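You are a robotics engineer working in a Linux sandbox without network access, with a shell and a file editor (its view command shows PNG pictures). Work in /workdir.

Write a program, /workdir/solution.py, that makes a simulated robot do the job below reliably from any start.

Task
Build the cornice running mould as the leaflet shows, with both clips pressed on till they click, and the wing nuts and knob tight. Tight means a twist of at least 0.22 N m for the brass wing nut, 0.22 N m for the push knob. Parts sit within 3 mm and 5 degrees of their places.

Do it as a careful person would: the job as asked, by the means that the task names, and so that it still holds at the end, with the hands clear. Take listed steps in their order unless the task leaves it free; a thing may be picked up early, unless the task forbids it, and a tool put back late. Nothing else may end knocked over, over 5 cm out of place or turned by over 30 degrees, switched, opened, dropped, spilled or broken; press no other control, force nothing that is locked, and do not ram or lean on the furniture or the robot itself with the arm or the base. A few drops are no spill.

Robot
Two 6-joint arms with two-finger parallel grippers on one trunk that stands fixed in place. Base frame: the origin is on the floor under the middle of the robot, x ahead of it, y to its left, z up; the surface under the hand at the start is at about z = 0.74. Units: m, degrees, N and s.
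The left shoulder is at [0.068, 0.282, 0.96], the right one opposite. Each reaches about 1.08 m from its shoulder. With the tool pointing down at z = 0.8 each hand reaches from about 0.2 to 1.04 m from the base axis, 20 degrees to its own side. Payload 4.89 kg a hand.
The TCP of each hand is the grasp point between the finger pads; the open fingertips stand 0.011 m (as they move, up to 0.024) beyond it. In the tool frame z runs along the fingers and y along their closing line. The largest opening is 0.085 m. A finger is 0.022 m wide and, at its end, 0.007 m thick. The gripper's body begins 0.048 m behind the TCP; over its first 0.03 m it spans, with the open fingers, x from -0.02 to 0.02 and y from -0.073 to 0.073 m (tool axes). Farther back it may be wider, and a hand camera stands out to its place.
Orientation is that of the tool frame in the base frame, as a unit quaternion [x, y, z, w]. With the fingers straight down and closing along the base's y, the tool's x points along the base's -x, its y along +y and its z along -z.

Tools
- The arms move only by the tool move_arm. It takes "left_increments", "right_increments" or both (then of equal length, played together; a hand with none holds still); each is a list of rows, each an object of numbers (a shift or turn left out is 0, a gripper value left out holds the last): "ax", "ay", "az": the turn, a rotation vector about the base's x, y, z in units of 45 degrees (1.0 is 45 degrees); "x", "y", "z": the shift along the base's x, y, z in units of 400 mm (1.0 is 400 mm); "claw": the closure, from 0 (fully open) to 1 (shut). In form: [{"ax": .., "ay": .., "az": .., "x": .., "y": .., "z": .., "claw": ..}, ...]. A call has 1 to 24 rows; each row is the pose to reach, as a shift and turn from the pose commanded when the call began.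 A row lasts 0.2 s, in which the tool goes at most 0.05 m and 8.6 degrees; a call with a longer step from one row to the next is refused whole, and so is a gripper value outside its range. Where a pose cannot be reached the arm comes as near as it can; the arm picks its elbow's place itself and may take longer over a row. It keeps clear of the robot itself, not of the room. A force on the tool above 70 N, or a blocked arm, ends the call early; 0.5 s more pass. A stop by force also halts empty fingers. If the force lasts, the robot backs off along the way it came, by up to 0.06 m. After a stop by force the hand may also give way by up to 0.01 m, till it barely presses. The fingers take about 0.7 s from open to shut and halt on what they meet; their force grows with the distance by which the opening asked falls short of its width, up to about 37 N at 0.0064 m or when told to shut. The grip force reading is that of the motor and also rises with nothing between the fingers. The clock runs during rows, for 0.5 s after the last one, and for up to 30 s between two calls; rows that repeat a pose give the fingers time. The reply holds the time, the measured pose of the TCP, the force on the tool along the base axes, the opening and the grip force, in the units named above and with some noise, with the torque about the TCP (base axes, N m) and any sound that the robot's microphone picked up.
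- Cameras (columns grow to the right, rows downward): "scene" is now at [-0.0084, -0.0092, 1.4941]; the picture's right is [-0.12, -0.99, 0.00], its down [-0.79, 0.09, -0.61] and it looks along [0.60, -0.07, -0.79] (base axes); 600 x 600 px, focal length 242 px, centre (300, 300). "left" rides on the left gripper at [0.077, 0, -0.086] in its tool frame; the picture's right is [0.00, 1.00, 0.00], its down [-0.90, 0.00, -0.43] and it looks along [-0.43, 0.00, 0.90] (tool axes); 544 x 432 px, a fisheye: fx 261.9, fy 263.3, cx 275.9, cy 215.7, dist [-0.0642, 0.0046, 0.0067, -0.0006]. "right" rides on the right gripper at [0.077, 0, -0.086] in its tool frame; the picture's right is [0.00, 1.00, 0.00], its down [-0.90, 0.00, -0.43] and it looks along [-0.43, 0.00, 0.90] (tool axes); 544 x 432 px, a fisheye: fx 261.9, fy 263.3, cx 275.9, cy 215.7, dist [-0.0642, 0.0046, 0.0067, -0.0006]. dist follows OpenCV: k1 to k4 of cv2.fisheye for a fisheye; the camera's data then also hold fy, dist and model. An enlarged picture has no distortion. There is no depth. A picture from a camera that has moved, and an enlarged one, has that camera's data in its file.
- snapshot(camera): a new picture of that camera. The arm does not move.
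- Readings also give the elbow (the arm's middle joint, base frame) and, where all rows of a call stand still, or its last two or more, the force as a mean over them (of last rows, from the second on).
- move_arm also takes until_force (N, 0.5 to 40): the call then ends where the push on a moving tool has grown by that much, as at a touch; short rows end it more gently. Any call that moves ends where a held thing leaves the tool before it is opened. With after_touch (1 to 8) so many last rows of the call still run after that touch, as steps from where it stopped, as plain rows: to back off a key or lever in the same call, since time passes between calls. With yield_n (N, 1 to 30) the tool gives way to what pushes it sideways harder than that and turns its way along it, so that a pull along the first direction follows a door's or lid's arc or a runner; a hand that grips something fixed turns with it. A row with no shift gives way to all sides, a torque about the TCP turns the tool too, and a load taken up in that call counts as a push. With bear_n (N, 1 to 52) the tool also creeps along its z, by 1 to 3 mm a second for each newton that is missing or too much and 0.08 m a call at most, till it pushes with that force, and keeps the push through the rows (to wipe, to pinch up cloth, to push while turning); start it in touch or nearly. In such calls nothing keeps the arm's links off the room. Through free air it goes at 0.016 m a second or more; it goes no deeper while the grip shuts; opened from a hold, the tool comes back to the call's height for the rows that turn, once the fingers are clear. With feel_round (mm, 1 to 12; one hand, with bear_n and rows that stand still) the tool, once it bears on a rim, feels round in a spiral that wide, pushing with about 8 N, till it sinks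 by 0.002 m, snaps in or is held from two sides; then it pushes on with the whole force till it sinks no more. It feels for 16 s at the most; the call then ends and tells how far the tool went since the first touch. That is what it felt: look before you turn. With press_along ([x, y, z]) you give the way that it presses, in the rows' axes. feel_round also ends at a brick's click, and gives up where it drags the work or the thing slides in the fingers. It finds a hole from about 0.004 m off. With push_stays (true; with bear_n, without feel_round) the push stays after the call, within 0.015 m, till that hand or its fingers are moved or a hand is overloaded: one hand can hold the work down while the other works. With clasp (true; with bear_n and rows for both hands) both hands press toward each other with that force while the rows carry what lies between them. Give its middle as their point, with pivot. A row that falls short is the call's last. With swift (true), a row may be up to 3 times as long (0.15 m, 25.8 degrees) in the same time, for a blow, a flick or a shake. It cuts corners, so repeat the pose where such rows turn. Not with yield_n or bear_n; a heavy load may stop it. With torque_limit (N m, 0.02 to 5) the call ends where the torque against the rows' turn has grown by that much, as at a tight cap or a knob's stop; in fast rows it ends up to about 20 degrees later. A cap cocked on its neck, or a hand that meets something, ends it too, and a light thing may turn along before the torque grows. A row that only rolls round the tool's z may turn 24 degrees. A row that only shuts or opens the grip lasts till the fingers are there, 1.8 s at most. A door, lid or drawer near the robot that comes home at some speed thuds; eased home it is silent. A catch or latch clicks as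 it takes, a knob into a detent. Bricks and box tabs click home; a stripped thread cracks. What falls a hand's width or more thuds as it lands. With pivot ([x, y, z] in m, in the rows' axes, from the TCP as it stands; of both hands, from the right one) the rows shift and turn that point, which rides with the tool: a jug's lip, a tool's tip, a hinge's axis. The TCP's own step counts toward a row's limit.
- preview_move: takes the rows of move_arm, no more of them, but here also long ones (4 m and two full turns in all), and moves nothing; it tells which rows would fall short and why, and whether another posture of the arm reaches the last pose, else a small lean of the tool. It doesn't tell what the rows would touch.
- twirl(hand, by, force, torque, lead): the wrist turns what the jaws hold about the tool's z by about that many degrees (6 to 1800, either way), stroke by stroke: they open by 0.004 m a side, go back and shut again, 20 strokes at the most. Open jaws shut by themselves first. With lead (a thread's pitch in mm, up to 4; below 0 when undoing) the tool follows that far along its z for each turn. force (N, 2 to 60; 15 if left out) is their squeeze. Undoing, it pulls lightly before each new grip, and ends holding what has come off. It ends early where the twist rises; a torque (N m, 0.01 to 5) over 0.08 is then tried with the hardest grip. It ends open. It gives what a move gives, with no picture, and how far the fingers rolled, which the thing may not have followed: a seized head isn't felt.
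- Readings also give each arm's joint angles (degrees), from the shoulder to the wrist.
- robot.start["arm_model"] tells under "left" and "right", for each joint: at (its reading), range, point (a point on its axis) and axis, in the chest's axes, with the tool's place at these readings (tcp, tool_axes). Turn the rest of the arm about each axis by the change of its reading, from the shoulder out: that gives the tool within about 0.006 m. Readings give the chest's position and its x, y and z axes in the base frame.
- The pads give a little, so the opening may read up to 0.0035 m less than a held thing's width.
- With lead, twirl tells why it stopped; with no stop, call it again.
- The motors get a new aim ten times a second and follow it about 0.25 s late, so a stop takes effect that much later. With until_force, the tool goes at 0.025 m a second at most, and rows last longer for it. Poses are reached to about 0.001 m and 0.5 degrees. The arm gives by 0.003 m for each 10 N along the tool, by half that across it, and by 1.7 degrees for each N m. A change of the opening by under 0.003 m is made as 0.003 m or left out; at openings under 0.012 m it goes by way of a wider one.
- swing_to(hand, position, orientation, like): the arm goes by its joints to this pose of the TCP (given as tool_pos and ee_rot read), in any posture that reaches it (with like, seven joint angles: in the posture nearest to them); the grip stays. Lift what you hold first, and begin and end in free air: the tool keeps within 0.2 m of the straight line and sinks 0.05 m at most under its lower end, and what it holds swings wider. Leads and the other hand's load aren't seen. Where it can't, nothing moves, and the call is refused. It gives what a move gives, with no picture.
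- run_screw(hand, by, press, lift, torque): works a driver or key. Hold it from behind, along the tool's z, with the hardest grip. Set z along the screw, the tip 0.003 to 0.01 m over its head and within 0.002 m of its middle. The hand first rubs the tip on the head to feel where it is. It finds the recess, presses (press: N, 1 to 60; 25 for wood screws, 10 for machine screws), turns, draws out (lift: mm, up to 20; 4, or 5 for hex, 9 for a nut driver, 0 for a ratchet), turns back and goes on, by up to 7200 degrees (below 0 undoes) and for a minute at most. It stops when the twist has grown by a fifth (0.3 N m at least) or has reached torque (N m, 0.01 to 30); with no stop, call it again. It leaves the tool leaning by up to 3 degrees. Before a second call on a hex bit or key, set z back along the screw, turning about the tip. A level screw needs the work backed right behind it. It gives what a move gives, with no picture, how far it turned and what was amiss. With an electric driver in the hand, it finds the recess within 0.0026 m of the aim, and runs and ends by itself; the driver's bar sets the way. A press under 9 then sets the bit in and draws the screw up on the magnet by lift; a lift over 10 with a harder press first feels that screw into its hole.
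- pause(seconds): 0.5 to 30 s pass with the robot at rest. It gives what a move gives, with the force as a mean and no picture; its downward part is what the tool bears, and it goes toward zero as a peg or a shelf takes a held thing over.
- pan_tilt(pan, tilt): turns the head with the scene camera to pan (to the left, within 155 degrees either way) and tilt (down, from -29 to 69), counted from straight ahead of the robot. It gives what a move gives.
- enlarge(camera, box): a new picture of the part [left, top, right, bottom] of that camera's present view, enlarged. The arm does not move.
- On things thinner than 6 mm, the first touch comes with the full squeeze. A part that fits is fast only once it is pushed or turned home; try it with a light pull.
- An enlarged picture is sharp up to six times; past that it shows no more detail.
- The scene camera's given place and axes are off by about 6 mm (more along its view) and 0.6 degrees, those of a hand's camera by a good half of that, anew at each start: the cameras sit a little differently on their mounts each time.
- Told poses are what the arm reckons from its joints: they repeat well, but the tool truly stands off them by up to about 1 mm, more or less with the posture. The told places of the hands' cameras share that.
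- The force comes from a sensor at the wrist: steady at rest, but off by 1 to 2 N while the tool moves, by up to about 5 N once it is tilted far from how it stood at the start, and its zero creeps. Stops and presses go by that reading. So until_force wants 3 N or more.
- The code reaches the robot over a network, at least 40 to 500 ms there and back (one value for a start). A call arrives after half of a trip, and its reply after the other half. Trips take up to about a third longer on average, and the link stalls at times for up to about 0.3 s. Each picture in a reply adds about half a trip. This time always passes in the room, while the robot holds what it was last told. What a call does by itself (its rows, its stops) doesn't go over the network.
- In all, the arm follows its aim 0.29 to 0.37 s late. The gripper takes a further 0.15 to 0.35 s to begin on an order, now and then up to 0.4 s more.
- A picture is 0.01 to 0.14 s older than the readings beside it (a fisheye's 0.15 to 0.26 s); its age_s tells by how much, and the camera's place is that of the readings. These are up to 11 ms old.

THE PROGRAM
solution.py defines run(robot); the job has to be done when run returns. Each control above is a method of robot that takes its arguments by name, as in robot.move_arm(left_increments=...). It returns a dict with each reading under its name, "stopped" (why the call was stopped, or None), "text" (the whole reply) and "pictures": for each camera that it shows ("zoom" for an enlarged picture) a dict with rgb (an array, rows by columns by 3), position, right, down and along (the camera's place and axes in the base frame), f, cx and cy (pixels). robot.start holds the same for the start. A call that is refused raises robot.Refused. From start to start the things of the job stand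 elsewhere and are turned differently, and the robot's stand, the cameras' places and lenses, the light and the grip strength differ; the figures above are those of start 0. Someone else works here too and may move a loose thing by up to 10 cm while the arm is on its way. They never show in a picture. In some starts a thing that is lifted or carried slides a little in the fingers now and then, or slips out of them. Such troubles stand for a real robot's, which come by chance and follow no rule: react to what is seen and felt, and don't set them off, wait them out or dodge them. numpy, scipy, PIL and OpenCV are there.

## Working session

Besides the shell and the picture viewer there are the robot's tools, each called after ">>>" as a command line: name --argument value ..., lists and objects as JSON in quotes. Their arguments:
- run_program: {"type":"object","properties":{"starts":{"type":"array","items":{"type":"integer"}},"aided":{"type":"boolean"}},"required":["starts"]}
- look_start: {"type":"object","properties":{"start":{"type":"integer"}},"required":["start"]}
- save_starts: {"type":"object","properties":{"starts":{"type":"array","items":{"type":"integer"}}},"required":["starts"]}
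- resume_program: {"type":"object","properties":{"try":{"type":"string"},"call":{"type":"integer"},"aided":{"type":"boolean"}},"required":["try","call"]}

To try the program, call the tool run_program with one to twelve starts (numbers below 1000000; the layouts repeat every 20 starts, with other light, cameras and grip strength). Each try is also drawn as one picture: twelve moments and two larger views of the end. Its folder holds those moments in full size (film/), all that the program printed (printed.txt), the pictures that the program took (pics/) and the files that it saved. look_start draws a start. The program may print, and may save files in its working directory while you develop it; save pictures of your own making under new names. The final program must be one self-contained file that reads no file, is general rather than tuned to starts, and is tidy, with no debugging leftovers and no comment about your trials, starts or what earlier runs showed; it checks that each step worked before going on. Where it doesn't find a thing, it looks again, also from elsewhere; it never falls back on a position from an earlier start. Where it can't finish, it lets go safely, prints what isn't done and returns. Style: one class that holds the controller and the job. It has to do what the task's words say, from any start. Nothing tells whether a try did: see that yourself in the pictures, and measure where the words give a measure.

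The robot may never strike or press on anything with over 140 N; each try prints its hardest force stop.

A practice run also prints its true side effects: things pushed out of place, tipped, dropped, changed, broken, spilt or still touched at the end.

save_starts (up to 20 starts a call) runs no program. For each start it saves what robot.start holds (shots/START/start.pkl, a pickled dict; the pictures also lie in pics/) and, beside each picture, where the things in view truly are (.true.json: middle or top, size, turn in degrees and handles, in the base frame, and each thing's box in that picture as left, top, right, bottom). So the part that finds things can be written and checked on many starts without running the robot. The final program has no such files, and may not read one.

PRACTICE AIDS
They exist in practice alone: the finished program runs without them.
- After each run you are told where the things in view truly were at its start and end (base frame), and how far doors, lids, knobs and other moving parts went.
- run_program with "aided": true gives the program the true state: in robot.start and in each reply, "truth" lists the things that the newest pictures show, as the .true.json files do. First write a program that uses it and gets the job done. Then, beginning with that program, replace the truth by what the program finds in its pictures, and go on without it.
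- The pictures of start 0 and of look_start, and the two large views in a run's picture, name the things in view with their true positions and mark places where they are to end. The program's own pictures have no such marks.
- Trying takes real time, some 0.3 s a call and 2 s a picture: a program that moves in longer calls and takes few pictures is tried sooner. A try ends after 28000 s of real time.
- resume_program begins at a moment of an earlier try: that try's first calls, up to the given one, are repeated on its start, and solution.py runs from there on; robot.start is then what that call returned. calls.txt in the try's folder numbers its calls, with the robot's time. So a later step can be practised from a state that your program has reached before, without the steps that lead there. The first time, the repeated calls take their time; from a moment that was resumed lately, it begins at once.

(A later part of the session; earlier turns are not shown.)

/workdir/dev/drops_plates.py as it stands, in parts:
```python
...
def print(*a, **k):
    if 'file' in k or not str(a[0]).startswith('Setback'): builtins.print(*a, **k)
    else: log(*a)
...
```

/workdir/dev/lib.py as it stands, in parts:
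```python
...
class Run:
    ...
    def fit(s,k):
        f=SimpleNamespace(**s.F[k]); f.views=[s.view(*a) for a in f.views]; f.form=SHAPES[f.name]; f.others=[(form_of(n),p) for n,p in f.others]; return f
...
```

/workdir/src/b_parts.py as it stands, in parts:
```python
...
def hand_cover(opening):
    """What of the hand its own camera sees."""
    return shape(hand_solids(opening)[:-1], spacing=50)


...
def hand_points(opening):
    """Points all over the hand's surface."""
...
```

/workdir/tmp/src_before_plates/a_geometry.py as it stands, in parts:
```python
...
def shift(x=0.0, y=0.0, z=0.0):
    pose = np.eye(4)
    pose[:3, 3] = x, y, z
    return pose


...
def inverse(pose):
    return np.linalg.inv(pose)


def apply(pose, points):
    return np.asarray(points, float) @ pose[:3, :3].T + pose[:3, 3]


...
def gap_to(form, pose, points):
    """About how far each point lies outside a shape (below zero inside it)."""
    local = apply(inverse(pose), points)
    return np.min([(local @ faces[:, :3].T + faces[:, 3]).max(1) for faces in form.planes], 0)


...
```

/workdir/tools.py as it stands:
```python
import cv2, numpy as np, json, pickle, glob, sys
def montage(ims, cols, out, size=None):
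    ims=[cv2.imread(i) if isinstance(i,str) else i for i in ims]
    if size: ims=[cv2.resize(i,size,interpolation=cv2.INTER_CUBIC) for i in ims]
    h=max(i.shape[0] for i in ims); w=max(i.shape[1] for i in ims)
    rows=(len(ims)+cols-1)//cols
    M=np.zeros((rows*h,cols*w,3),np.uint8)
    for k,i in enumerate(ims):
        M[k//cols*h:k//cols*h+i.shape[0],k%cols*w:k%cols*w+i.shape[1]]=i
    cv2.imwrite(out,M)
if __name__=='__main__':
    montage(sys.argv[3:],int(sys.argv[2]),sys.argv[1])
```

```bash
cd /workdir && cat src/g_looking.py && cat dev/drops_plates.py && cat dev/t29.py
```

```text
    # ------------------------------------------------------------------------ looking

    def things(self, *without):
        """The (shape, pose) of all that is known to stand on the bench."""
        return self.rack + [(part.form, part.pose) for part in self.parts if part.pose is not None
                            and not any(part is other for other in without)]

    def heights(self, *without):
        return np.maximum(self.clutter, relief(self.things(*without)))

    def loose_parts(self):
        return [part for part in self.parts[1:] if not part.seat and part is not self.held]

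    def fitted_parts(self):
        return [part for part in self.parts if part.seat]

    def view_of(self, picture, camera):
        view = moved_view(make_view(picture, camera), self.mounts[camera])
        if camera == self.hand:
            view.covers = [(hand_cover(round(self.opening())), self.tool())]
        return view

    def look(self, camera=None):
        camera = camera or self.hand
        return self.view_of(self.call("snapshot", camera=camera)["pictures"][camera], camera)

    def zoom(self, view, point, width):
        """An enlarged view of what lies around a point."""
        whole = np.array(view.rgb.shape[1::-1])
        size = width * view.focal[0] / ((point - view.pose[:3, 3]) @ view.pose[:3, 2])
        size = int(np.clip(size, 90, 400))
        left, top = np.clip(project(view, point) - size / 2, 0, whole - size).astype(int).tolist()
        reply = self.call("enlarge", camera=view.camera, box=[left, top, left + size, top + size])
        return self.view_of(reply["pictures"]["zoom"], view.camera)

    def look_at(self, part):
        """The hand camera's whole view, and an enlarged one of a part."""
        view, middle = self.look(), apply(part.pose, part.form.middle)
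        return [view, self.zoom(view, middle, 2 * part.form.radius + 50)]

    def overview(self):
        self.stand_back()
        view = self.look("scene")
        return [self.zoom(view, np.array([400, y, BENCH]), 560) for y in (300, 0, -300)] + [view]

    def look_down(self, x, y, roll=0):
        """A hand's view of a place on the bench."""
        self.use(HANDS[int(y < 0)] if abs(y) > 100 else self.hand)
        base = self.arms[self.hand].points[0, :2]
        way = np.clip((x, y), (TRUNK, -420), (570, 540)) - base
        above = on_bench(*base + unit(way) * max(length(way), 320), heading(way) + roll)
        self.travel(self.clear_of_things(shift(z=170 if roll else 210) @ above @ DOWN,
                                         FULL_OPENING), FULL_OPENING)
        return self.look()

    def sweep(self):
        """Views of the whole bench from close by, one after the other."""
        for side in -1, 1:
            for x, y in (360, 330), (330, 110), (520, 110), (540, 360):
                yield [self.look_down(x, y * side)]

    def outlooks(self, part):
        """Groups of views: of where a part was last, of the whole bench, and from close by."""
        if part.last is not None:
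            yield [self.look_down(*part.last[:2] + (30, 0))]
        yield self.overview()[:3]
        yield from self.sweep()

    def lose(self, part):
        part.last, part.pose, part.seat = apply(part.pose, part.form.middle), None, None

    def sightings(self, view, kind, fallen):
        """Where a kind of part shows: upright or, once fallen, any way up and on the mould too."""
        if kind.name == "zinc profile":
            return self.zinc_sightings(view)
        colours = colour_map(view, kind.colour) * (1 - silhouette(view, view.covers, 1))
        if kind.name == "slipper":
            return [(score, green_end_ahead(view, pose))
                    for score, pose in sightings(view, kind, kind.rests, colours, ())]
        known = self.things()[len(self.rack):]
        colours *= 1 - silhouette(view, [thing for thing in known if thing[0] is kind.form], 1)
        rests = kind.lies if fallen or "pillar" in kind.name else kind.rests[:1]
        found = sightings(view, kind, rests, colours * (1 - silhouette(view, known, 1)), known)
        if fallen and self.site is not None and self.slipper.pose is not None:
            found += self.sightings_on_mould(view, kind, colours, known)
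        return found

    def sightings_on_mould(self, view, kind, colours, known):
        """Where a kind of part shows on the slipper, on a cheek block or over its own seat."""
        boards = [(20, silhouette(view, known[:1]), silhouette(view, known[1:] + view.covers, 1))]
        boards += [(60, silhouette(view, [(part.form, part.pose)]), silhouette(view, view.covers))
                   for part in self.fitted_parts() if part.kind.name == "cheek block"]
        found = []
        for level, board, hidden in boards:
            if (board > hidden).any():
                on_it = standing_out(view, board > hidden) * (cv2.dilate(board, disc(20)) > hidden)
                found += sightings(view, kind, [shift(z=level) @ rest for rest in kind.rests],
                                   colours * on_it, known[1:])
        for rise in (0, 8, self.seat.rise) * (kind.name == self.seat.name):
            poses = [self.seat_pose(self.seat) @ shift(z=rise) @ spin for spin in self.seat.spins]
            found.append(rated(view, kind.form, poses, 4, colours, known))
        return found

    def zinc_sightings(self, view):
        """The zinc has the bench's colour: it is sought by its edges alone, along the rack."""
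        slots = [at for form, at in self.things() if form is RACK or form is self.stock.form][:1]
        form, found = SHAPES["zinc profile"], []
        for slot, aside in itertools.product(slots, (-120, -90, -60, -30, 30, 60, 90, 120)):
            pose = best_match(view, form, [slot @ shift(aside)], 16)
            result = fit([view], form, pose, FLAT_PLAY, self.things(), 2, mount_play=MOUNT_PLAY)
            found.append((result.support * min(1, result.count / 100), result.pose))
        return found

    def likely_places(self, views, kind, fallen=True):
        """The (score, middle, pose) of the sightings in some views, the best first."""
        places = []
        for score, pose in (seen for view in views for seen in self.sightings(view, kind, fallen)):
            middle = apply(pose, kind.form.middle)
            on_clutter = self.site is not None and self.clutter[cells(middle)] > 60
            places.append((score * (0.7 if on_clutter else 1), middle, pose))
        return sorted(places, key=lambda place: -place[0])

    def recognise(self, views, parts):
        """Gives a pose to those of some parts that show clearly. Tells whether all have one."""
        for kind in KINDS.values():
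            missing = [part for part in parts if part.kind is kind and part.pose is None]
            for score, middle, pose in self.likely_places(views * bool(missing), kind, False):
                if missing and score > 0.55 and all(gap_to(form, at, [middle])[0] > 8
                                                    for form, at in self.things()
                                                    if form is kind.form):
                    missing.pop().pose = pose
        return all(part.pose is not None for part in parts)

    def examine(self, part, middle, pose):
        """Looks at a likely place of a part from two sides, and keeps the pose that fits best."""
        views = []
        for roll in -45, 45:
            view = self.look_down(*middle[:2], roll)
            views += [view, self.zoom(view, middle, 2 * part.form.radius + 70)]
        guesses = [guess for _, near, guess in self.likely_places(views[::2], part.kind)
                   if length(near - middle) < 35][:6]
        best = max((measured(views, part.kind, guess, self.things()) for guess in [pose] + guesses),
                   key=evidence)
        if best.support > 0.52 and best.weakest > 0.3:
            part.pose = best.pose

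    def seek_plate(self, part):
        """Looks from three sides for a lost plate, around where it was last."""
        views = [self.look_down(*part.last[:2] + aside, roll)
                 for aside, roll in (((10, -60), 50), ((-30, 0), 0), ((10, 60), -50))]
        for spread in 40, 130, 130, 200:
            fits = [fit(views, part.form, pose, FREE_PLAY, self.things()[len(self.rack):], 6)
                    for pose in fallen_poses(views, part.form, part.last, spread)]
            best = max((measured(views, part.kind, result.pose, self.things())
                        for result in sorted(fits, key=evidence)[-8:]), key=evidence)
            if best.support > 0.58 and best.weakest > 0.4:
                part.pose = best.pose
                return

    def search(self, part):
        """Looks for a lost part from ever more sides, and at last examines unlikely places too."""
        places, tried = [], []
        for views in itertools.chain(self.outlooks(part), [[]]):
            places += self.likely_places(views, part.kind)
            least, most = (0.45, 4) if views else (0.25, 8)
            for score, middle, pose in sorted(places, key=lambda place: -place[0]):
                if part is self.slipper:
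                    part.pose = pose if score > least + 0.13 else None
                elif score > least and len(tried) < most and all(
                        length(middle - other) > 25 for other in tried):
                    tried.append(middle)
                    self.examine(part, middle, pose)
                if part.pose is not None:
                    return
        raise RuntimeError(f"the {part.kind.name} is nowhere to be seen")

    def find(self, *parts):
        for part in parts:
            if part.pose is None and part.last is not None and part.kind.name in PLATES:
                self.seek_plate(part)
            if part.pose is None:
                self.search(part)

    def confirm(self, part, views, reach, least=0.55):
        """Corrects a part's pose by some views, if it shows in them about where it should be."""
        result = fit(views, part.form, part.pose, FLAT_PLAY, self.things(part), reach,
                     mount_play=RANGE_PLAY)
        if result.support > least:
            self.shift_part(part, result.pose)
        return result.support > least

    def shift_part(self, part, pose):
        """Notes a part's new pose; what is fitted to it goes along."""
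        change = pose @ inverse(part.pose)
        for other in self.fitted_parts():
            if part is self.slipper or other.seat.base == part.kind.name:
                other.pose = change @ other.pose
        part.pose = pose

    def calibrate(self, hand):
        """Finds how a hand's camera sits on its mount, by rolling the wrist over the slipper."""
        for _ in range(4):
            self.use(hand)
            x, y = np.clip(self.slipper.pose[:2, 3], (330, -180), (520, 180))
            outward = heading((x, y) - self.arms[hand].points[0, :2]) + 15 * SIDES[hand]
            views, pose, mount = [], self.slipper.pose, np.eye(4)
            for roll in -120, -40, 40, 120:
                self.travel(shift(z=155) @ on_bench(x, y, outward - roll * SIDES[hand]) @ DOWN)
                views.append(self.look())
            for reach in 30, 6, 2:
                result = fit([moved_view(view, mount) for view in views], self.slipper.form, pose,
                             (20, 20, 0, 0, 0, 4), reach=reach, mount_play=(4, 4, 6, 0.5, 0.5, 0.5))
                pose, mount = result.pose, mount @ result.mount
            if result.weakest > 0.5:
                self.slipper.pose, self.mounts[hand] = pose, self.mounts[hand] @ mount
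                return
            self.lose(self.slipper)
            self.find(self.slipper)
        raise RuntimeError("the hand cameras could not be checked against the slipper")

    def survey(self):
        """Checks the cameras, finds all parts and maps what else stands on the bench."""
        self.call("pan_tilt", pan=0, tilt=60)
        views = self.overview()
        self.recognise(views[:3], self.parts)
        self.clutter = clutter_map(views, self.things())
        self.find(self.slipper)
        for hand in HANDS:
            self.calibrate(hand)
        views = self.overview()
        mount = fit(views[:3], self.slipper.form, self.slipper.pose, (0,) * 6,
                    reach=30, mount_play=(7, 7, 10, 0.7, 0.7, 0.7)).mount
        self.mounts["scene"] = self.mounts["scene"] @ mount
        views = [moved_view(view, mount) for view in views]
        for part in self.loose_parts():
            part.pose = None
        for outlook in itertools.chain([views[:3]], self.sweep()):
            if self.recognise(outlook, self.parts):
                break
        self.find(*self.parts)
        slots = [part.pose for part in self.parts if part.kind.name in PLATES]
        self.rack = [(RACK, shift(*slot[:3, 3] - slots[0][:3, 3]) @ slots[0]) for slot in slots]
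        past_the_parts = GRID[..., 1] > max(pose[1, 3] for _, pose in self.things())
        self.clutter = np.maximum(clutter_map(views, self.things()), past_the_parts)
DROP_P = {'stock': .6, 'zinc profile': .8, 'packing piece': 1}
_take = Dev.take
def _take2(s, part, option):
    if not hasattr(s, 'rng'): s.rng = np.random.default_rng(int(abs(s.robot.start['left_tool_pos'][0]) * 1e4) + int(np.asarray(s.robot.start['pictures']['scene']['rgb']).sum()) % 1000); s.dropped = []
    r = _take(s, part, option)
    s.drop_due = bool(r and not any(part is p for p in s.dropped) and s.rng.random() < DROP_P.get(part.kind.name, 0))
    if r: s.dropped.append(part)
    return r
Dev.take = _take2
_follow = Dev.follow
def _follow2(s, poses, opening=None):
    if getattr(s, 'drop_due', False) and s.held:
        s.drop_due = False; k = min(len(poses), int(s.rng.choice([4, 5, 5, 6, 6, 7, 8, 10, 13])))
        s.play(poses[:k]); log('DROP', s.held.kind.name, k, len(poses), fmt(s.held.pose))
        s.play([s.aim[s.hand]], min(85, s.width + 8)); s.play([s.aim[s.hand]] * 3); s.play([s.aim[s.hand]], 0)
        if 'truth' in s.robot.start:
            for t in s.robot.snapshot(camera='scene')['truth'] + s.robot.snapshot(camera=s.hand)['truth']:
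                if KIND.get(t['name']) == s.held.kind.name: log('   TRUTH', t['centre'], t['yaw'], t['tilt'])
        s.check_grip(); poses = poses[k - 1:]
    return _follow(s, poses, opening)
Dev.follow = _follow2
import builtins
def print(*a, **k):
    if 'file' in k or not str(a[0]).startswith('Setback'): builtins.print(*a, **k)
    else: log(*a)
traced('seek_plate', lambda s, r, p: f'{p.kind.name} {fmt(p.pose)} ' + ('' if p.pose is None else str(apply(p.pose, p.form.middle))) + str([(t['centre'], t['tilt']) for t in s.robot.snapshot(camera=s.hand)['truth'] if KIND.get(t['name']) == p.kind.name]))
traced('hand_over', lambda s, r, *a: s.hand)
_att = MouldBuilder.attempt
def _att2(s, step, *a):
    for _ in range(4):
        try: step(*a); return True
        except (RuntimeError, s.robot.Refused) as e: print(f"Setback: {e}."); s.let_go()
    return False
Dev.attempt = _att2
exec(open('/workdir/dev/lib.py').read())
R=Run('029_start74'); m=builder(R,258); m.hand='left'
for part in m.parts[1:4]:
  for q in m.parts[1:4]: q.seat=None; q.pose=None
  for yaw,tip in ((-90,90),(-90,-90),(-60,90),(-120,-90),(0,90),(170,90),(90,90)):
    P=turn(Z,yaw)@turn(Y,tip)@shift(*-part.form.middle); P=shift(420,-190,BENCH-apply(P,part.form.corners)[:,2].min())@P
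    for q in m.parts[4:]:
        if not q.seat: q.pose=None
    part.pose=P; o=m.plan(part,meetings(part.form))
    if not o: print(part.kind.name,yaw,tip,None); continue
    part.pose=o.place.pose; seat=[s for s in SEATS if s.name==part.kind.name][0]; goal=shift(z=22*(seat.name!='stock'))@m.seat_pose(seat)
    os_=[(p,gap_to(hand_cover(85),o.place.tool,apply(p.pick.tool,hand_points(round(p.pick.opening)))).min()) for p in m.options(part,[(0,goal@s) for s in seat.spins],3) if p.hand!=o.hand]
    print(part.kind.name,yaw,tip,o.hand,round(o.cost,1),'w',o.width,'lean',round(lean(o.pick.tool@DOWN)),apply(o.place.tool,-WRIST*Z).round(),[(round(float(p.cost),1),int(p.grip[1,3]),int(g)) for p,g in os_[:4]])
```

```bash
cd /workdir && cat src/f_motion.py && grep -n "slots\|origin" src/*.py && sed -n '/^def fallen_poses/,/^def measured/p' src/d_finding.py | head -60
```

```text
# ---------------------------------------------------------------------------- the controller

SIDES = {"left": 1, "right": -1}
DITHER = ((0, 0), (0, 0), (1.2, 0), (-1.2, 0), (0, 1.2), (0, -1.2))
SEATED = 1.8  # how far above its place a part may be felt and still count as home
PRESS = 22.0  # N, on a clip
TWIST = 0.33  # N m, on the wing nuts and the knob
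STROKE = 155.0  # how far the wrist rolls to either side
LEAD = 2.0  # the hand's advance for a turn: the thread's pitch and a light push
NUTS = {"wing nut": 27.8, "knob": 47.0}  # the TCP's heights over their seats


class MouldBuilder:
    """Holds the robot and what is known of the bench, and does the job.

    A step that goes wrong raises RuntimeError; the hands then let go and it is tried afresh.
    """

    def __init__(self, robot):
        self.robot = robot
        self.reading = robot.start
        chest = shift(*1000 * np.array(robot.start["chest position"]))
        chest[:3, :3] = np.array(robot.start["chest axes"]).T
        self.arms = {hand: make_arm(robot.start["arm_model"][hand], chest) for hand in HANDS}
        self.aim = {hand: self.tool(hand) for hand in HANDS}
        self.hand = HANDS[0]
        self.mounts = {camera: np.eye(4) for camera in (*HANDS, "scene")}
        self.parts = [SimpleNamespace(kind=kind, form=kind.form, pose=None, seat=None, last=None,
                                      snags=[], turned=0)
                      for kind in KINDS.values() for _ in range(kind.count)]
        self.slipper, self.stock, self.packing = self.parts[:3]
        self.held = self.hold = self.width = self.sunk = self.origin = self.spin = self.site = None
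        self.rack, self.slots, self.balks = [], {}, []
        self.seat, self.sounds, self.mould_lost = SEATS[0], "", False
        self.clutter = np.float32(np.clip(2 * (GRID[..., 0] - 600), 0, 280))

    # ------------------------------------------------------------------------ moving

    def call(self, control, **arguments):
        reply = getattr(self.robot, control)(**arguments)
        self.sounds += str(reply.get("heard", ""))
        if "left_tool_pos" in reply:
            self.reading = reply
            if self.held:
                self.shift_part(self.held, self.tool() @ self.hold)
        return reply

    def tool(self, hand=None):
        hand = hand or self.hand
        pose = shift(*1000 * np.array(self.reading[hand + "_tool_pos"]))
        pose[:3, :3] = Rotation.from_quat(self.reading[hand + "_ee_rot"]).as_matrix()
        return pose

    def opening(self):
        return 1000 * self.reading[self.hand + "_opening"]

    def twist(self):
        """The torque on the hand about the upright, against a clockwise turn."""
        return self.reading[self.hand + "_moment"][2]

    def roll(self, pose):
        """How far the wrist is rolled from its middle in a pose, clockwise as seen from behind."""
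        arm = self.arms[self.hand]
        angles = solve_arm(arm, pose, -10)
        return 0.0 if angles is None else angles[5] * np.sign(arm.axes[5] @ arm.tool[:3, 2])

    def rows(self, poses, opening=None):
        aim, rows, spin = self.aim[self.hand], [], np.zeros(3)
        for pose in poses:
            short = turn_between(aim, pose)
            spin = min(short, short - 360 * unit(short), key=lambda way: length(way - spin))
            values = *(pose[:3, 3] - aim[:3, 3]) / 400, *spin / 45
            rows.append(dict(zip(("x", "y", "z", "ax", "ay", "az"), map(float, values))))
            if opening is not None:
                rows[-1]["claw"] = float(np.clip(1 - opening / FULL_OPENING, 0, 1))
        return {self.hand + "_increments": rows}

    def play(self, poses, opening=None, **options):
        """Takes the working hand through some poses. Tells whether it was stopped on the way."""
        for first in range(0, len(poses), 22):
            rows = poses[first:first + 22]
            stopped = self.call("move_arm", **self.rows(rows, opening), **options)["stopped"]
            self.track(rows[-1], bool(stopped))
            if stopped:
                return True
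        return False

    def track(self, aim, cut_short):
        """Keeps count of the pose that the arm is told to hold, which its next rows start from."""
        tool = self.tool()
        if cut_short:
            aim = shift(z=tool[2, 3] - aim[2, 3]) @ aim
        miss, twist = tool[:3, 3] - aim[:3, 3], turn_between(aim, tool)
        loaded = not cut_short and length(np.array(self.reading[self.hand + "_wrist_force"])) > 6
        share = 0 if loaded else 1 if length(miss) > 3 or length(twist) > 2 else 0.3
        self.aim[self.hand] = nudge(shift(*aim[:3, 3]), share * np.append(miss, twist)) @ aim

    def move(self, goal, stride=20, opening=None):
        self.follow(between(self.aim[self.hand], goal, stride), opening)

    def follow(self, poses, opening=None):
        """Goes through free air and comes to rest."""
        stopped = self.play(poses + poses[-1:], opening)
        self.check_grip()
        if stopped or length(self.tool()[:3, 3] - poses[-1][:3, 3]) > 8:
            self.balks.append((self.hand, poses[-1][:2, 3]))
            raise RuntimeError("the arm did not get through")

    def feel(self, goal, force=4.0, stride=2.0):
        """Goes straight on till the hand meets something. Gives the way that was left to go."""
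        self.play(between(self.aim[self.hand], goal, stride), until_force=force)
        self.check_grip()
        return length(self.tool()[:3, 3] - goal[:3, 3])

    def check_grip(self):
        part, opening = self.held, self.opening()
        if part and (opening < min(self.width - 2, 2)
                     or "left the tool" in str(self.reading["stopped"])):
            self.held = None
            self.lose(part)
            raise RuntimeError(f"the {part.kind.name} slipped out of the fingers")
        if part and abs(opening - self.width) > 5:
            self.width = opening
            raise RuntimeError(f"the {part.kind.name} has turned in the fingers")

    def route(self, start, goal):
        """Poses close together from one to another, as the joints would turn evenly."""
        arm = self.arms[self.hand]
        first, last = solve_arm(arm, start, -4), solve_arm(arm, goal, -4)
        if first is None or last is None:
            return [start] + between(start, goal, 10, 3)
        count = int(max(abs(last - first).max() / 2.5, length(goal[:3, 3] - start[:3, 3]) / 10))
        return [start] + [forward(arm, angles)[0]
                          for angles in np.linspace(first, last, count + 2)[1:-1]] + [goal]

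    def travel(self, goal, opening=None):
        """Goes up, across no higher than needed, and straight down to a pose."""
        widths = self.opening(), self.opening() if opening is None else opening
        points = np.vstack([hand_points(round(width)) for width in widths])
        if self.held:
            points = np.vstack([points, apply(self.hold, self.held.form.edges[:, 0])])
        heights = cv2.dilate(self.heights(self.held), disc(12))
        route = self.route(self.aim[self.hand], goal)
        levels = ndimage.maximum_filter1d(
            [pose[2, 3] + max(0, 20 - headroom(heights, apply(pose, points))) for pose in route], 5)
        levels = np.minimum(np.maximum.accumulate(levels),
                            np.maximum.accumulate(levels[::-1])[::-1])
        raised = [shift(z=level - pose[2, 3]) @ pose for level, pose in zip(levels, route)]
        stride = 30 if self.held else 45
        across = thinned(raised, stride) + between(raised[-1], goal, 25)
        if opening is None:
            return self.follow(between(route[0], raised[0], 20) + across)
        if raised[0][2, 3] > route[0][2, 3] + 8:
            self.play(between(route[0], raised[0], 30))
        self.follow(across + [goal] * (5 - len(across)), opening)

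    def use(self, hand):
        """Works on with the given hand, with the other one out of its way."""
        self.hand = HANDS[hand == HANDS[0]]
        parking = shift(640, 450 * SIDES[self.hand], 1150) @ DOWN
        if length(self.tool()[:3, 3] - parking[:3, 3]) > 20:
            self.travel(parking)
        self.hand = hand

    def stand_back(self):
        """Lifts both hands out of the head camera's view of the bench."""
        for self.hand in self.hand, HANDS[self.hand == HANDS[0]]:
            self.travel(shift(560, 170 * SIDES[self.hand], 1130) @ DOWN)
src/a_geometry.py:154:        start, origin = apply(into, points), apply(into, eye)
src/a_geometry.py:155:        near = length(np.cross(unit(start - origin), form.middle - origin)) < form.radius + 5
src/a_geometry.py:158:            rate = (origin - start[near]) @ faces[:, :3].T + 1e-9
src/f_motion.py:34:        self.held = self.hold = self.width = self.sunk = self.origin = self.spin = self.site = None
src/f_motion.py:35:        self.rack, self.slots, self.balks = [], {}, []
src/g_looking.py:107:        slots = [at for form, at in self.things() if form is RACK or form is self.stock.form][:1]
src/g_looking.py:109:        for slot, aside in itertools.product(slots, (-120, -90, -60, -30, 30, 60, 90, 120)):
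src/g_looking.py:242:        slots = [part.pose for part in self.parts if part.kind.name in PLATES]
src/g_looking.py:243:        self.rack = [(RACK, shift(*slot[:3, 3] - slots[0][:3, 3]) @ slots[0]) for slot in slots]
src/h_handling.py:202:        self.origin, self.origin.pose = option.pick, part.pose
src/h_handling.py:204:            self.origin = self.slots.setdefault(part.kind.name, self.origin)
src/h_handling.py:306:                self.put_down(self.origin)
def fallen_poses(views, form, place, spread):
    """The likeliest poses of a plate that fell near a place and may lean on anything.

    A swarm of poses is jostled by ever smaller steps; those whose rim lies best on edges go on.
    """
    def posed(states):
        poses = np.tile(np.eye(4), (len(states), 1, 1))
        poses[:, :3, :3] = Rotation.from_euler("ZXY", states[:, 3:], degrees=True).as_matrix()
        poses[:, :3, 3] = states[:, :3] - poses[:, :3, :3] @ form.middle
        poses[:, 2, 3] = BENCH + abs(states[:, 2]) - (poses[:, 2, :3] @ form.corners.T).min(1)
        return poses

    def scored(states, charts):
        poses, total = posed(states), 0
        poses[:, :3, 0] *= np.sign(poses[:, 2:3, 0])
        points = rim[:, 0] @ poses[:, :3, :3].transpose(0, 2, 1) + poses[:, None, :3, 3]
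        onward = points + rim[:, 1] @ poses[:, :3, :3].transpose(0, 2, 1)
        for view, chart in zip(views, charts):
            pixels = project(view, points)
            along = project(view, onward) - pixels
            layers = np.round(np.arctan2(-along[..., 0], along[..., 1]) * 12 / np.pi).astype(int) % 12
            pixels = pixels.round().clip(0, np.array(chart.shape[:0:-1]) - 1).astype(int)
            total += np.sqrt(chart[layers, pixels[..., 1], pixels[..., 0]].mean(1))
        return total - (length(states[:, :2] - place[:2]) / 250) ** 4

    rim = form.edges[form.edges[:, 2:, 0].max(1) > 0.999]
    rim, random = rim[::len(rim) // 40], np.random.default_rng()
    pitch = 15 if form.radius > 100 else 180
    states = random.uniform(-1, 1, (80000, 6)) * (spread, spread, 30, 180, pitch, 100)
    states[:, :2] += place[:2]
    for blur, count in (10, 20000), (8, 8000), (6, 4000), (5, 2000), (4, 2000), (3, 1000), (3, 1000), (2, 1000):
        charts = [edge_nearness(view, blur) for view in views]
        scores = np.hstack([scored(batch, charts) for batch in np.array_split(states, 10)])
        best = np.argsort(-scores)[:count]
        states, scores = states[best], scores[best]
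        for _ in range(8):
            jostled = states + random.normal(0, 0.4 * blur, states.shape) * (1, 1, 1, 0.6, 0.7, 2)
            gains = np.maximum(scored(jostled, charts) - scores, 0)
            states, scores = np.where(gains[:, None] > 0, jostled, states), scores + gains
    poses = []
    for pose in posed(states[np.argsort(-scores)]):
        if len(poses) < 60 and all(max(difference(pose, other)) > 10 for other in poses):
            poses.append(pose)
    return poses


def measured(views, kind, pose, others):
```

```bash
cd /workdir && cat src/i_job.py
```

```text
    # ------------------------------------------------------------------------ fitting parts

    def seat_pose(self, seat):
        """Where a part belongs as the mould stands now. A brace spans two studs."""
        pose = (self.slipper if seat.base == "slipper" else self.stock).pose @ seat.place
        if seat.name != "brace":
            return pose
        span = (apply(self.stock.pose, STUD_Y * Y) - pose[:3, 3]) * (1, 1, 0)
        return shift(*pose[:3, 3] + span / 2) @ turn(Z, heading(span))

    def over(self, seat, rise=0.0, across=0.0, along=0.0):
        """The tool's pose with the held part at an offset from its seat, in the mould's axes."""
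        offset = self.slipper.pose[:3, :3] @ (across, along, rise)
        return shift(*offset) @ self.seat_pose(seat) @ self.spin @ inverse(self.hold)

    def watch_mould(self, views):
        """Corrects the poses of the slipper and of the stock. Tells which of them showed.

        The stock can swing a little, and slide across till the packing wedges it.
        """
        stock, shown = self.stock, ["slipper"] * int(self.confirm(self.slipper, views, 5, 0.45))
        if stock.seat:
            into = inverse(self.slipper.pose)
            pose = stock.pose @ shift(y=-(into @ stock.pose)[1, 3])
            result = fit(views, stock.form, pose, (4, 0.3, 0, 0, 0, 3), self.things(stock), 4, pose,
                         RANGE_PLAY)
            impossible = shown and self.packing.seat and abs((into @ result.pose)[0, 3]) > 2.5
            if result.support > 0.4:
                self.shift_part(stock, pose if impossible else result.pose)
                shown.append("stock")
        return shown

    def line_up(self, seat, *offset):
        """Brings the held part to an offset from its seat, by what the hand's camera shows."""
        for _ in range(4):
            goal = self.over(seat, *offset)
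            if self.feel(goal, 5, 4) > 3:
                raise RuntimeError(f"the {seat.title} met something on its way")
            views = self.look_at(self.held)
            if seat.base not in self.watch_mould(views):
                self.mould_lost = True
                raise RuntimeError("the mould is not where it was")
            self.watch_hold(views)
            if max(difference(goal, self.over(seat, *offset))) < 2:
                return self.move(self.over(seat, *offset))
        raise RuntimeError(f"the {seat.title} could not be lined up")

    def enter(self, seat, depth):
        """Feeds the held part in by a depth, trying close around where it does not go at once."""
        self.travel(self.over(seat, seat.rise + 25))
        self.line_up(seat, seat.rise + 25)
        for aside in DITHER:
            self.line_up(seat, seat.rise + 4, *aside)
            if self.feel(self.over(seat, seat.rise - depth, *aside), 6, 1.5) < 2:
                if seat.name == "brace":
                    self.watch_hold([self.look()])
                if lean(self.held.pose) < 2.5:
                    return aside
            self.move(self.over(seat, seat.rise + 4, *aside))
        raise RuntimeError(f"the {seat.title} did not go on")

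    def push_home(self, seat, across=0.0, along=0.0):
        """Slides the held part down till it bears on its seat, wiggling it where it catches."""
        for radius in 1.2, 1.8, 2.4, 2.4, 0:
            if self.rise_over(seat) > 10:
                self.feel(self.over(seat, 5, across, along), 6, 4)
            self.feel(self.over(seat, -5, across, along), 8, 1.3)
            if self.rise_over(seat) > SEATED:
                self.watch_hold(self.look_at(self.held))
            rise = self.rise_over(seat)
            if rise < SEATED:
                return
            pressed = shift(z=-2) @ self.aim[self.hand]
            self.follow([shift(*radius * turn(Z, angle)[:3, 0]) @ pressed
                         for angle in range(0, 720, 45)] + [shift(z=2) @ pressed])
        raise RuntimeError(f"the {seat.title} did not go home")

    def rise_over(self, seat):
        """How far the held part's middle stands above its place."""
        middle = self.held.form.middle
        return apply(self.held.pose, middle)[2] - apply(self.seat_pose(seat), middle)[2]

    def slip_on(self, seat):
        self.push_home(seat, *self.enter(seat, 16))

    def slot_stock(self, seat):
        self.travel(self.over(seat, 60, 5))
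        self.line_up(seat, 60, 5)
        self.straddle(seat, 2, 5)
        self.move(self.over(seat, 5, 0.2))
        self.push_home(seat, 0.2)

    def straddle(self, seat, across, rise):
        """Lowers a plate's notch over the slipper, down to a rise."""
        for along in 0, 0, 1.5, -1.5, 3, -3:
            self.line_up(seat, seat.rise + 5, across, along)
            if self.feel(self.over(seat, rise, across, along), 6, 1.5) < 2:
                return
            self.move(self.over(seat, seat.rise + 5, across, along))
        raise RuntimeError(f"the {seat.title} did not go over the slipper")

    def slot_zinc(self, seat):
        """No finger fits beside the stock, so the zinc slides the last bit by its own weight."""
        self.travel(self.over(seat, 100, 4))
        self.line_up(seat, 100, 4)
        self.line_up(seat, 28, 4)
        self.move(self.over(seat, 26, 1.2))
        self.feel(self.over(seat, 0, 1.2), 4, 1.3)
        self.move(shift(z=1) @ self.aim[self.hand])

    def slot_packing(self, seat):
        """The packing sweeps the zinc and the stock against the far cheek on its way in."""
        self.travel(self.over(seat, 92, 18))
        self.line_up(seat, 92, 18)
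        self.line_up(seat, 45, 18)
        for across in -0.3, -1.2, -2.2, -3.5:
            self.move(self.over(seat, 44, across), stride=2)
            if self.feel(self.over(seat, 30, across), 7, 1.5) < 2:
                self.line_up(seat, 18)
                self.feel(self.over(seat, -3), 7, 1.3)
                return self.move(shift(z=1) @ self.aim[self.hand])
        raise RuntimeError("the packing piece did not go between the zinc and the cheek block")

    def press_clip(self, seat):
        """The clip goes on canted, so that its lower leg draws the zinc against the stock."""
        def canted(rise, across, angle=15):
            leg = self.seat_pose(seat) @ shift(8 + across, 0, rise)
            return leg @ turn(Y, angle) @ inverse(leg) @ self.over(seat, rise, across)

        self.travel(self.over(seat, seat.rise + 25))
        self.line_up(seat, seat.rise + 25)
        self.sounds = ""
        for across in -1.5, -0.7, -2.3:
            self.line_up(seat, seat.rise + 5)
            self.move(canted(seat.rise + 3, 5))
            rise = seat.rise - 5.8 + self.feel(canted(seat.rise - 7, 5), 3, 1)
            self.move(canted(rise, 5))
            self.move(canted(rise, across), 1.5)
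            self.follow([canted(rise, across, angle) for angle in range(12, -1, -3)])
            if self.feel(self.over(seat, rise - 6, across / 3), 8, 1) < 2:
                self.feel(self.over(seat, -12), PRESS, 1.3)
                eased = shift(z=self.tool()[2, 3] - self.aim[self.hand][2, 3])
                return self.move(eased @ self.aim[self.hand])
            self.move(self.over(seat, seat.rise + 5, across))
        raise RuntimeError(f"the {seat.title} did not go on")

    def square_stock(self):
        """Swings the stock square to the slipper, by shutting the fingers on its outer clip."""
        def pinch(yaw):
            return self.slipper.pose @ shift(1.7, 168, 100) @ turn(Z, yaw) @ DOWN

        end = self.handiest([SimpleNamespace(cost=0, tool=pinch(yaw), yaw=yaw)
                             for yaw in (90, -90)])
        if end:
            self.travel(shift(z=70) @ end.tool, 45)
            if "slipper" in self.watch_mould([self.look()]) and self.feel(pinch(end.yaw), 5, 4) < 2:
                self.play([self.aim[self.hand]], 0)
                self.release(45)
                self.shift_part(self.stock, self.seat_pose(self.stock.seat))

    def start_nut(self, seat):
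        """Lets a nut or the knob down over the plain end of its stud, as far as the thread."""
        self.feel(self.over(seat, 0, *self.enter(seat, 5)), 4, 1.3)

    def place(self, seat):
        """Fetches a part and leaves it on its seat, with the fingers still round it."""
        self.clear_site(seat.name)
        if seat.name == "brace":
            self.square_stock()
        part = min((part for part in self.loose_parts() if part.kind.name == seat.name),
                   key=lambda part: difference(part.pose, self.slipper.pose)[0])
        goal = shift(z=22 * (seat.name in PLATES[1:])) @ self.seat_pose(seat)
        end = self.fetch(part, lambda: [(0, goal @ spin) for spin in seat.spins], slant=3)
        self.spin = inverse(goal) @ end.pose
        {"stock": self.slot_stock, "zinc profile": self.slot_zinc, "clip": self.press_clip,
         "packing piece": self.slot_packing, "wing nut": self.start_nut,
         "knob": self.start_nut}.get(seat.name, self.slip_on)(seat)
        self.release(self.width + 5 if seat.name in PLATES[1:] else end.opening)
        if seat.name not in NUTS:
            part.pose = self.seat_pose(seat) @ self.spin
        part.seat, part.turned = seat, 0
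        return part

    # ------------------------------------------------------------------------ making fast

    def tamp(self, part, force):
        """Presses on a part with the shut fingertips. Gives how far it stands above its place."""
        top = apply(self.seat_pose(part.seat), Z * part.form.corners[:, 2].max())
        touch = self.aim[self.hand].copy()
        touch[:3, 3] = top + Z * fingertip(0)
        self.travel(shift(z=35) @ touch)
        self.play([self.aim[self.hand]], 0)
        proud = self.feel(shift(z=15) @ touch, 5, 4) + 15
        if proud < 17:
            proud = self.feel(shift(z=-15) @ touch, force, 1.5) - 15
        self.move(shift(z=35) @ touch)
        self.release(50)
        return proud

    def settle_plate(self, part):
        proud = self.tamp(part, 6)
        if abs(proud) > SEATED:
            part.seat, part.pose = None, shift(z=proud) @ part.pose
            raise RuntimeError(f"the {part.kind.name} did not slide home")

    def snap_clip(self, part):
        """A clip that has not clicked between the fingers is pressed on its back."""
        if "snap" not in self.sounds:
            proud = self.tamp(part, 1.5 * PRESS)
            if "snap" not in self.sounds and abs(proud) > SEATED:
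                part.seat, part.pose = None, shift(z=proud) @ part.pose
                raise RuntimeError("the clip did not click")

    def regrip(self, part):
        """Grips a nut afresh, with the wrist rolled back. Gives the idle torque reading."""
        grip = part.pose @ turn(part.kind.grips[0][1]) @ DOWN
        height = self.seat_pose(part.seat)[2, 3] + NUTS[part.kind.name]
        middle = (shift(*part.pose[:2, 3], height)
                  @ turn(Z, heading(-grip[:3, 0]) + self.roll(grip)) @ DOWN)
        start = (self.roll(grip) + STROKE) % part.kind.repeat - STROKE
        if self.opening() < 52:
            self.release(56)
        if self.tool()[2, 3] > height + 15:
            self.travel(middle @ turn(Z, start), 56)
        roll = self.roll(self.aim[self.hand])
        self.follow([middle @ turn(Z, angle) for angle in (roll, *steps(roll, start, 22))])
        idle = self.twist()
        self.play([self.aim[self.hand]], 0)
        if self.opening() < 12:
            self.lose(part)
            raise RuntimeError(f"the {part.kind.name} came off its stud")
        return idle

    def wind(self, part, angles, **options):
        """Turns a gripped nut on through some angles. Tells whether the hand was stopped."""
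        aim, start = self.aim[self.hand], self.roll(self.tool())
        helix = [aim @ turn(Z, angle) @ shift(z=LEAD * angle / 360) for angle in angles]
        stopped = self.play(helix, **options)
        angle = self.roll(self.tool()) - start
        part.pose, part.turned = part.pose @ turn(Z, -angle), part.turned + angle
        return stopped

    def tighten(self, part):
        """Runs a nut down by long strokes, then by small steps till it holds the full twist."""
        snug = False
        for _ in range(28):
            idle = self.regrip(part)
            room = STROKE - self.roll(self.tool())
            if not snug:
                snug = self.wind(part, steps(0, room, 12), torque_limit=0.12)
                continue
            for angle in np.arange(0, room, 3):
                self.wind(part, [3, 3])
                if self.twist() - idle > TWIST:
                    self.release(56)
                    if part.turned < 1100:
                        raise RuntimeError(f"the {part.seat.title} jammed on its thread")
                    part.pose[2, 3] = self.seat_pose(part.seat)[2, 3]
                    return
                snug = angle < 45 or self.twist() - idle > 0.09
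                if not snug:
                    break
        raise RuntimeError(f"the {part.seat.title} did not come tight")

    def inspect(self, part):
        """Lifts the hand off a fitted part and looks whether that has stayed in its place."""
        for roll in 0, -60 * np.sign(self.roll(self.tool())):
            self.move(shift(z=50) @ self.aim[self.hand] @ turn(Z, roll))
            views = [self.look()]
            self.watch_mould(views)
            if self.confirm(part, views, 2, 0.4):
                return
        place = apply(part.pose, part.form.middle)
        if any(score > 0.62 and length(middle - place) > 15
               for score, middle, _ in self.likely_places(self.overview()[:3], part.kind)):
            self.lose(part)
            raise RuntimeError(f"the {part.kind.name} has not stayed in its place")

    # ------------------------------------------------------------------------ the job

    def find_mould(self):
        """Looks for the slipper afresh; what is fitted to it has gone along."""
        was, self.slipper.pose = self.slipper.pose, None
        try:
            self.find(self.slipper)
        finally:
            pose, self.slipper.pose = self.slipper.pose, was
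        self.shift_part(self.slipper, pose)
        self.mould_lost = False

    def fit_part(self, seat):
        self.seat = seat
        if self.mould_lost:
            self.find_mould()
        if not self.stock.seat and max(difference(self.slipper.pose, self.site)) > 12:
            self.set_out()
        part = next((part for part in self.parts if part.seat is seat), None) or self.place(seat)
        if seat.name in PLATES[1:]:
            self.settle_plate(part)
        elif seat.name == "clip":
            self.snap_clip(part)
        elif seat.name in NUTS:
            self.tighten(part)
        self.inspect(part)

    def attempt(self, step, *arguments):
        """Tries a step a few times. Tells whether it was done."""
        for _ in range(8):
            try:
                step(*arguments)
                return True
            except (RuntimeError, self.robot.Refused) as trouble:
                print(f"Setback: {trouble}.")
                self.let_go()
        return False

    def build(self):
        pending = list(SEATS)
        if self.attempt(self.survey) and self.attempt(self.set_out):
            while pending and self.attempt(self.fit_part, pending[0]):
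                pending.pop(0)
        self.attempt(self.stand_back)
        if pending:
            print("Not done:", ", ".join(seat.title for seat in pending))
        else:
            print("The mould is built.")


def run(robot):
    MouldBuilder(robot).build()
```

```bash
cd /workdir && sed -n '/^def measured/,$p' src/d_finding.py && grep -n "GRID =\|BENCH_FRONT =\|CELL =" -A1 src/*.py | cut -c1-160 && sed -n '/^def gap_to/,/^def /p' src/a_geometry.py | head -8 && timeout 500 python3 dev/t29.py 2>&1 | grep packing | cut -c1-200; grep -n "hand_over\|grasp\|feel" runs/030_start34/dev.txt | tail -8 | cut -c1-200
```

```text
def measured(views, kind, pose, others):
    """A part's exact pose by views from two sides; it may be propped up on something."""
    rough = fit(views, kind.form, pose, FREE_PLAY, others, 12)
    free = fit(views, kind.form, rough.pose, (4, 4, 4, 4, 4, 6), others, 3)
    flat = fit(views, kind.form, settled(kind.form, free.pose), FLAT_PLAY, others, 2,
               mount_play=RANGE_PLAY)
    if kind.name == "clip":
        flat = best_face(views, kind.form, flat.pose, others)
    if max(difference(flat.pose, free.pose)) < 4.5 or free.support < flat.support + 0.05:
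        return flat
    if kind.form.radius < 25 and difference(settled(kind.form, free.pose), free.pose)[1] < 22:
        free.pose = settled(kind.form, free.pose)
    return free


def settled(form, pose):
    """The nearest pose in which a part lies square, on the bench or a board where one is near."""
    axes = np.vstack([pose[:3, :3].T, -pose[:3, :3].T])
    up, middle = axes[axes[:, 2].argmax()], apply(pose, form.middle)
    pose = nudge(shift(*middle), np.append((0, 0, 0), np.degrees(np.cross(up, Z)))) @ pose
    rise = min(np.add(FLOORS, BENCH - apply(pose, form.corners)[:, 2].min()), key=abs)
    return shift(z=rise * (rise > -6)) @ pose
src/a_geometry.py:17:BENCH, BENCH_FRONT = 740.0, 195.0
src/a_geometry.py-18-HANDS = ("left", "right")
--
src/d_finding.py:5:CELL = 2.0
src/d_finding.py:6:GRID = np.stack(np.meshgrid(np.arange(170, 800, CELL), np.arange(-630, 630, CELL), BENCH,
src/d_finding.py-7-                            indexing="ij"), -1)[:, :, 0]
def gap_to(form, pose, points):
    """About how far each point lies outside a shape (below zero inside it)."""
    local = apply(inverse(pose), points)
    return np.min([(local @ faces[:, :3].T + faces[:, 3]).max(1) for faces in form.planes], 0)


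def hidden(points, eye, things, margin=-0.1):
packing piece -90 90 left 14.0 w 78 lean 0 [ 472.  259. 1153.] [(4.9, 0, -6), (4.9, 0, -6), (5.1, 0, -5), (5.1, 0, -5)]
packing piece -90 -90 right 13.4 w 78 lean 0 [ 428. -259. 1153.] [(4.7, 0, -6), (4.7, 0, -6), (5.0, 0, -5), (5.0, 0, -5)]
packing piece -60 90 left 14.2 w 78 lean 0 [ 472.  259. 1153.] [(4.9, 0, -6), (4.9, 0, -6), (5.1, 0, -5), (5.1, 0, -5)]
packing piece -120 -90 right 13.5 w 78 lean 0 [ 428. -259. 1153.] [(4.7, 0, -6), (4.7, 0, -6), (5.0, 0, -5), (5.0, 0, -5)]
packing piece 0 90 right 13.9 w 78 lean 0 [ 428. -259. 1153.] [(4.7, 0, -6), (4.7, 0, -6), (5.0, 0, -5), (5.0, 0, -5)]
packing piece 170 90 right 10.0 w 78 lean 0 [ 428. -259. 1153.] [(4.7, 0, -6), (4.7, 0, -6), (5.0, 0, -5), (5.0, 0, -5)]
packing piece 90 90 right 13.1 w 78 lean 0 [ 428. -259. 1153.] [(4.7, 0, -6), (4.7, 0, -6), (5.0, 0, -5), (5.0, 0, -5)]
339:[344 663s]    fit#229 hand_over packing piece s0.87/0.86 n425 d[-0.3  0.8 -0. ] r[-0.2  0.3 -0.1]
341:[349 677s] !! hand_over the fingers did not close on the packing piece o78.1
386:[388 753s]    fit#264 hand_over packing piece s0.87/0.84 n363 d[-0.   0.  -0.1] r[-0.  -0.   0.3]
388:[393 767s] !! hand_over the fingers did not close on the packing piece o78.1
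```

```bash
cd /workdir && sed -n 1,60p dev/lib.py | cut -c1-170
```

```text
import pickle,time,sys,glob,json,os
exec(compile(''.join(open(_f).read() for _f in sorted(glob.glob('/workdir/src/[a-z]_*.py'))),'/workdir/solution.py','exec'))
sys.path.insert(0,'/workdir')
from tools import montage
np.set_printoptions(precision=2,suppress=True,linewidth=170)
KIND={'mould slipper':'slipper','cheek block':'cheek block','mould stock':'stock','zinc cornice profile':'zinc profile','packing piece':'packing piece','red pillar':'red 
def true_things(T):
    out=[]
    for t in T:
        if t['name'] in KIND:
            k=KIND[t['name']]
            out.append((k,shift(*1000*np.array(t['centre']))@turn(Z,t['yaw'])@shift(*-SHAPES[k].middle),t['tilt']))
    return out
def draw(v,things,scale=1.5,col=(0,255,0),gamma=1):
    im=cv2.resize((255*(v.rgb[...,::-1].clip(0,255)/255)**gamma).astype('u1'),None,fx=scale,fy=scale,interpolation=cv2.INTER_CUBIC)
    for f,p in things:
        e=visible_edges(v,f,p,things)
        for u in (project(v,apply(p,e[:,0]))+.5)*scale-.5:
            x,y=np.round(u).astype(int); im[y:y+1+(scale>2),x:x+1+(scale>2)]=col
    return im
def load8(s):
    log=pickle.load(open(f'/workdir/runs/008_start{s}/log.pkl','rb')); V=[]
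    for tag,cam,pic,T,tool,op in log:
        v=make_view(pic,cam); v.tag=tag; v.tool=tool
        if tool is not None: v.covers=[(hand_cover(round(op)),tool)]
        V.append(v)
    return V,true_things(log[0][3])
def form_of(n): return RACK if n=='rack' else SHAPES[n]
class Run:
    def __init__(s,name):
        s.dir=sorted(glob.glob(f'/workdir/runs/*{name}'))[-1]; s.V,s.F=pickle.load(open(s.dir+'/log.pkl','rb'))
    def view(s,i,pose=None):
        pic,cam,tool,op,p,call=s.V[i]; v=make_view(dict(pic,rgb=cv2.imdecode(pic['rgb'],1)),cam); v.pose=p if pose is None else pose; v.tool=tool; v.call=call; v.id=i; v.
        if tool is not None: v.covers=[(hand_cover(round(op)),tool)]
        return v
    def fit(s,k):
        f=SimpleNamespace(**s.F[k]); f.views=[s.view(*a) for a in f.views]; f.form=SHAPES[f.name]; f.others=[(form_of(n),p) for n,p in f.others]; return f
    def show(s,k,which=-1,size=500,gamma=.6,start=True):
        f=s.fit(k); v=moved_view(f.views[which],f.mount)
        return overlay(v,f.form,[(f.start,(0,0,255))]*start+[(f.pose,(0,255,0))],f.others,size,gamma,f'#{k}')
def overlay(v,form,poses,others=(),size=500,gamma=.6,text=''):
    u=project(v,apply(poses[-1][0],form.corners)).clip(0,544); c=(u.min(0)+u.max(0))/2; w=np.ptp(u,axis=0).max()*1.15+30; k=size/w
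    M=np.array([[k,0,size/2-k*c[0]],[0,k,size/2-k*c[1]]])
    im=cv2.warpAffine((255*(v.rgb[...,::-1].clip(0,255)/255)**gamma).astype('u1'),M,(size,size),flags=cv2.INTER_CUBIC)
    for p,col in poses:
        e=visible_edges(v,form,p,others)
        for x,y in np.round(project(v,apply(p,e[:,0]))*k+M[:,2]).astype(int):
            if 0<=x<size and 0<=y<size: im[y:y+2,x:x+2]=col
    cv2.putText(im,text,(4,18),0,.6,(0,255,255),1); return im
def builder(R,call=None):
    fs=sorted(glob.glob(R.dir+'/state_*.pkl'),key=lambda f:int(f.split('_')[-1][:-4])); fs=[f for f in fs if call is None or int(f.split('_')[-1][:-4])<=call]
    st=pickle.load(open(fs[-1],'rb'))
    class Rb: start=pickle.load(open('/workdir/shots/0/start.pkl','rb'))
    m=MouldBuilder(Rb)
    for k,v in st.items():
        if k!='parts': setattr(m,k,v)
    for p,(pose,i) in zip(m.parts,st['parts']): p.pose=pose; p.seat=None if i is None else SEATS[i]
    m.rack=[(RACK,p) for p in st['rack_']]; m.use=lambda h:setattr(m,'hand',h); m.passable=lambda *g:True
    return m
def first_state(R): return min(int(f.split('_')[-1][:-4]) for f in glob.glob(R.dir+'/state_*.pkl'))
```

```bash
cd /workdir && sed -n 330,342p runs/030_start34/dev.txt | cut -c1-190
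```

```text
[326 635s] STEP packing piece
[326 635s]  plan packing piece (399.5,412.1,13.9 y90.5 l90.5) -> None
[328 635s]  plan packing piece (399.5,412.1,13.9 y90.5 l90.5) -> left c13.4 w78 o85 (457.7,437.4,20.7 y92.2 l1.4) (470.0,90.3,243.8 y10.7 l46.9)
[334 641s]    fit#224 measured packing piece s0.82/0.68 n706 d[-0.2  0.1 -0.1] r[-0.1 -0.1  0. ]
[334 641s]    fit#225 measured packing piece s0.82/0.68 n706 d[0. 0. 0.] r[-0. -0. -0.]
[334 641s]    fit#226 measured packing piece s0.40/0.32 n576 d[0.1 1.  0. ] r[-0. -0. -0.]
[338 651s]  take packing piece True o78.1
[341 656s]    fit#227 watch_hold packing piece s0.79/0.78 n284 d[1.1 0.7 0. ] r[-0.  -0.1  0.1]
[341 656s]    fit#228 watch_hold packing piece s0.76/0.74 n284 d[ 0.   0.2 -0.1] r[-0.   0.1 -0. ]
[344 663s]    fit#229 hand_over packing piece s0.87/0.86 n425 d[-0.3  0.8 -0. ] r[-0.2  0.3 -0.1]
[345 667s]   move_arm {'until_force': 5} (446.3,28.4,284.7 y76.8 l44.6) F[-2.6, -1.0, -1.2] M[0.23, -0.29, -0.27] o29.5 stopped in row 12 (right hand): the force on the tool changed by as mu
[349 677s] !! hand_over the fingers did not close on the packing piece o78.1
[349 677s] Setback: the fingers did not close on the packing piece.
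```

```bash
cd /workdir && cat > tmp/t.py <<'E'
exec(open('/workdir/dev/lib.py').read())
R=Run('030_start34')
for k in 229,264:
    f=R.fit(k); G=f.views[0].tool; Rv=f.views[-1].tool; I=inverse(f.pose)
    print('giver in part',(I@G)[:3].round(2).tolist()); print('recv',(I@Rv)[:3].round(2).tolist())
    for d in 40,48,60:
        P=apply(Rv@shift(z=d),hand_points(30)); g=gap_to(hand_cover(78),G,P); print(d,g.min().round(1),hand_points(30)[g.argmin()],apply(inverse(G),P[g.argmin()]), gap_to(f.form,f.pose,P).min().round(1))
E
python3 tmp/t.py; grep -n "^ *34[4-6] " runs/030_start34/calls.txt | cut -c1-300
```

```text
giver in part [[0.26, -0.0, 0.97, -14.13], [-0.97, 0.0, 0.26, 21.43], [-0.0, -1.0, -0.0, 60.33]]
recv [[0.0, -1.0, -0.0, 1.27], [-1.0, -0.0, 0.0, -29.43], [-0.0, 0.0, -1.0, 159.14]]
40 6.0 [-18.    45.   -15.27] [ 24.05 -74.06 -37.48] 9.7
48 6.0 [-18.    45.   -23.27] [ 24.05 -74.06 -37.48] 9.7
60 6.1 [-18.    45.   -31.27] [ 24.05 -70.06 -37.47] 9.7
giver in part [[-0.0, -0.0, 1.0, -12.68], [-1.0, 0.0, -0.0, 20.54], [-0.0, -1.0, -0.0, 59.97]]
recv [[-0.01, -1.0, 0.0, 0.36], [-1.0, 0.01, 0.01, -30.65], [-0.01, -0.0, -1.0, 158.15]]
40 14.8 [-18.    45.   -15.27] [ 32.79 -73.6  -31.72] 10.6
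48 14.8 [-18.    45.   -15.27] [ 32.77 -65.6  -31.72] 10.6
60 14.7 [-18.    45.   -15.27] [ 32.74 -53.6  -31.71] 10.5
344:344 641.7 s enlarge
345:345 643.3 s move_arm
346:346 647.7 s move_arm
```

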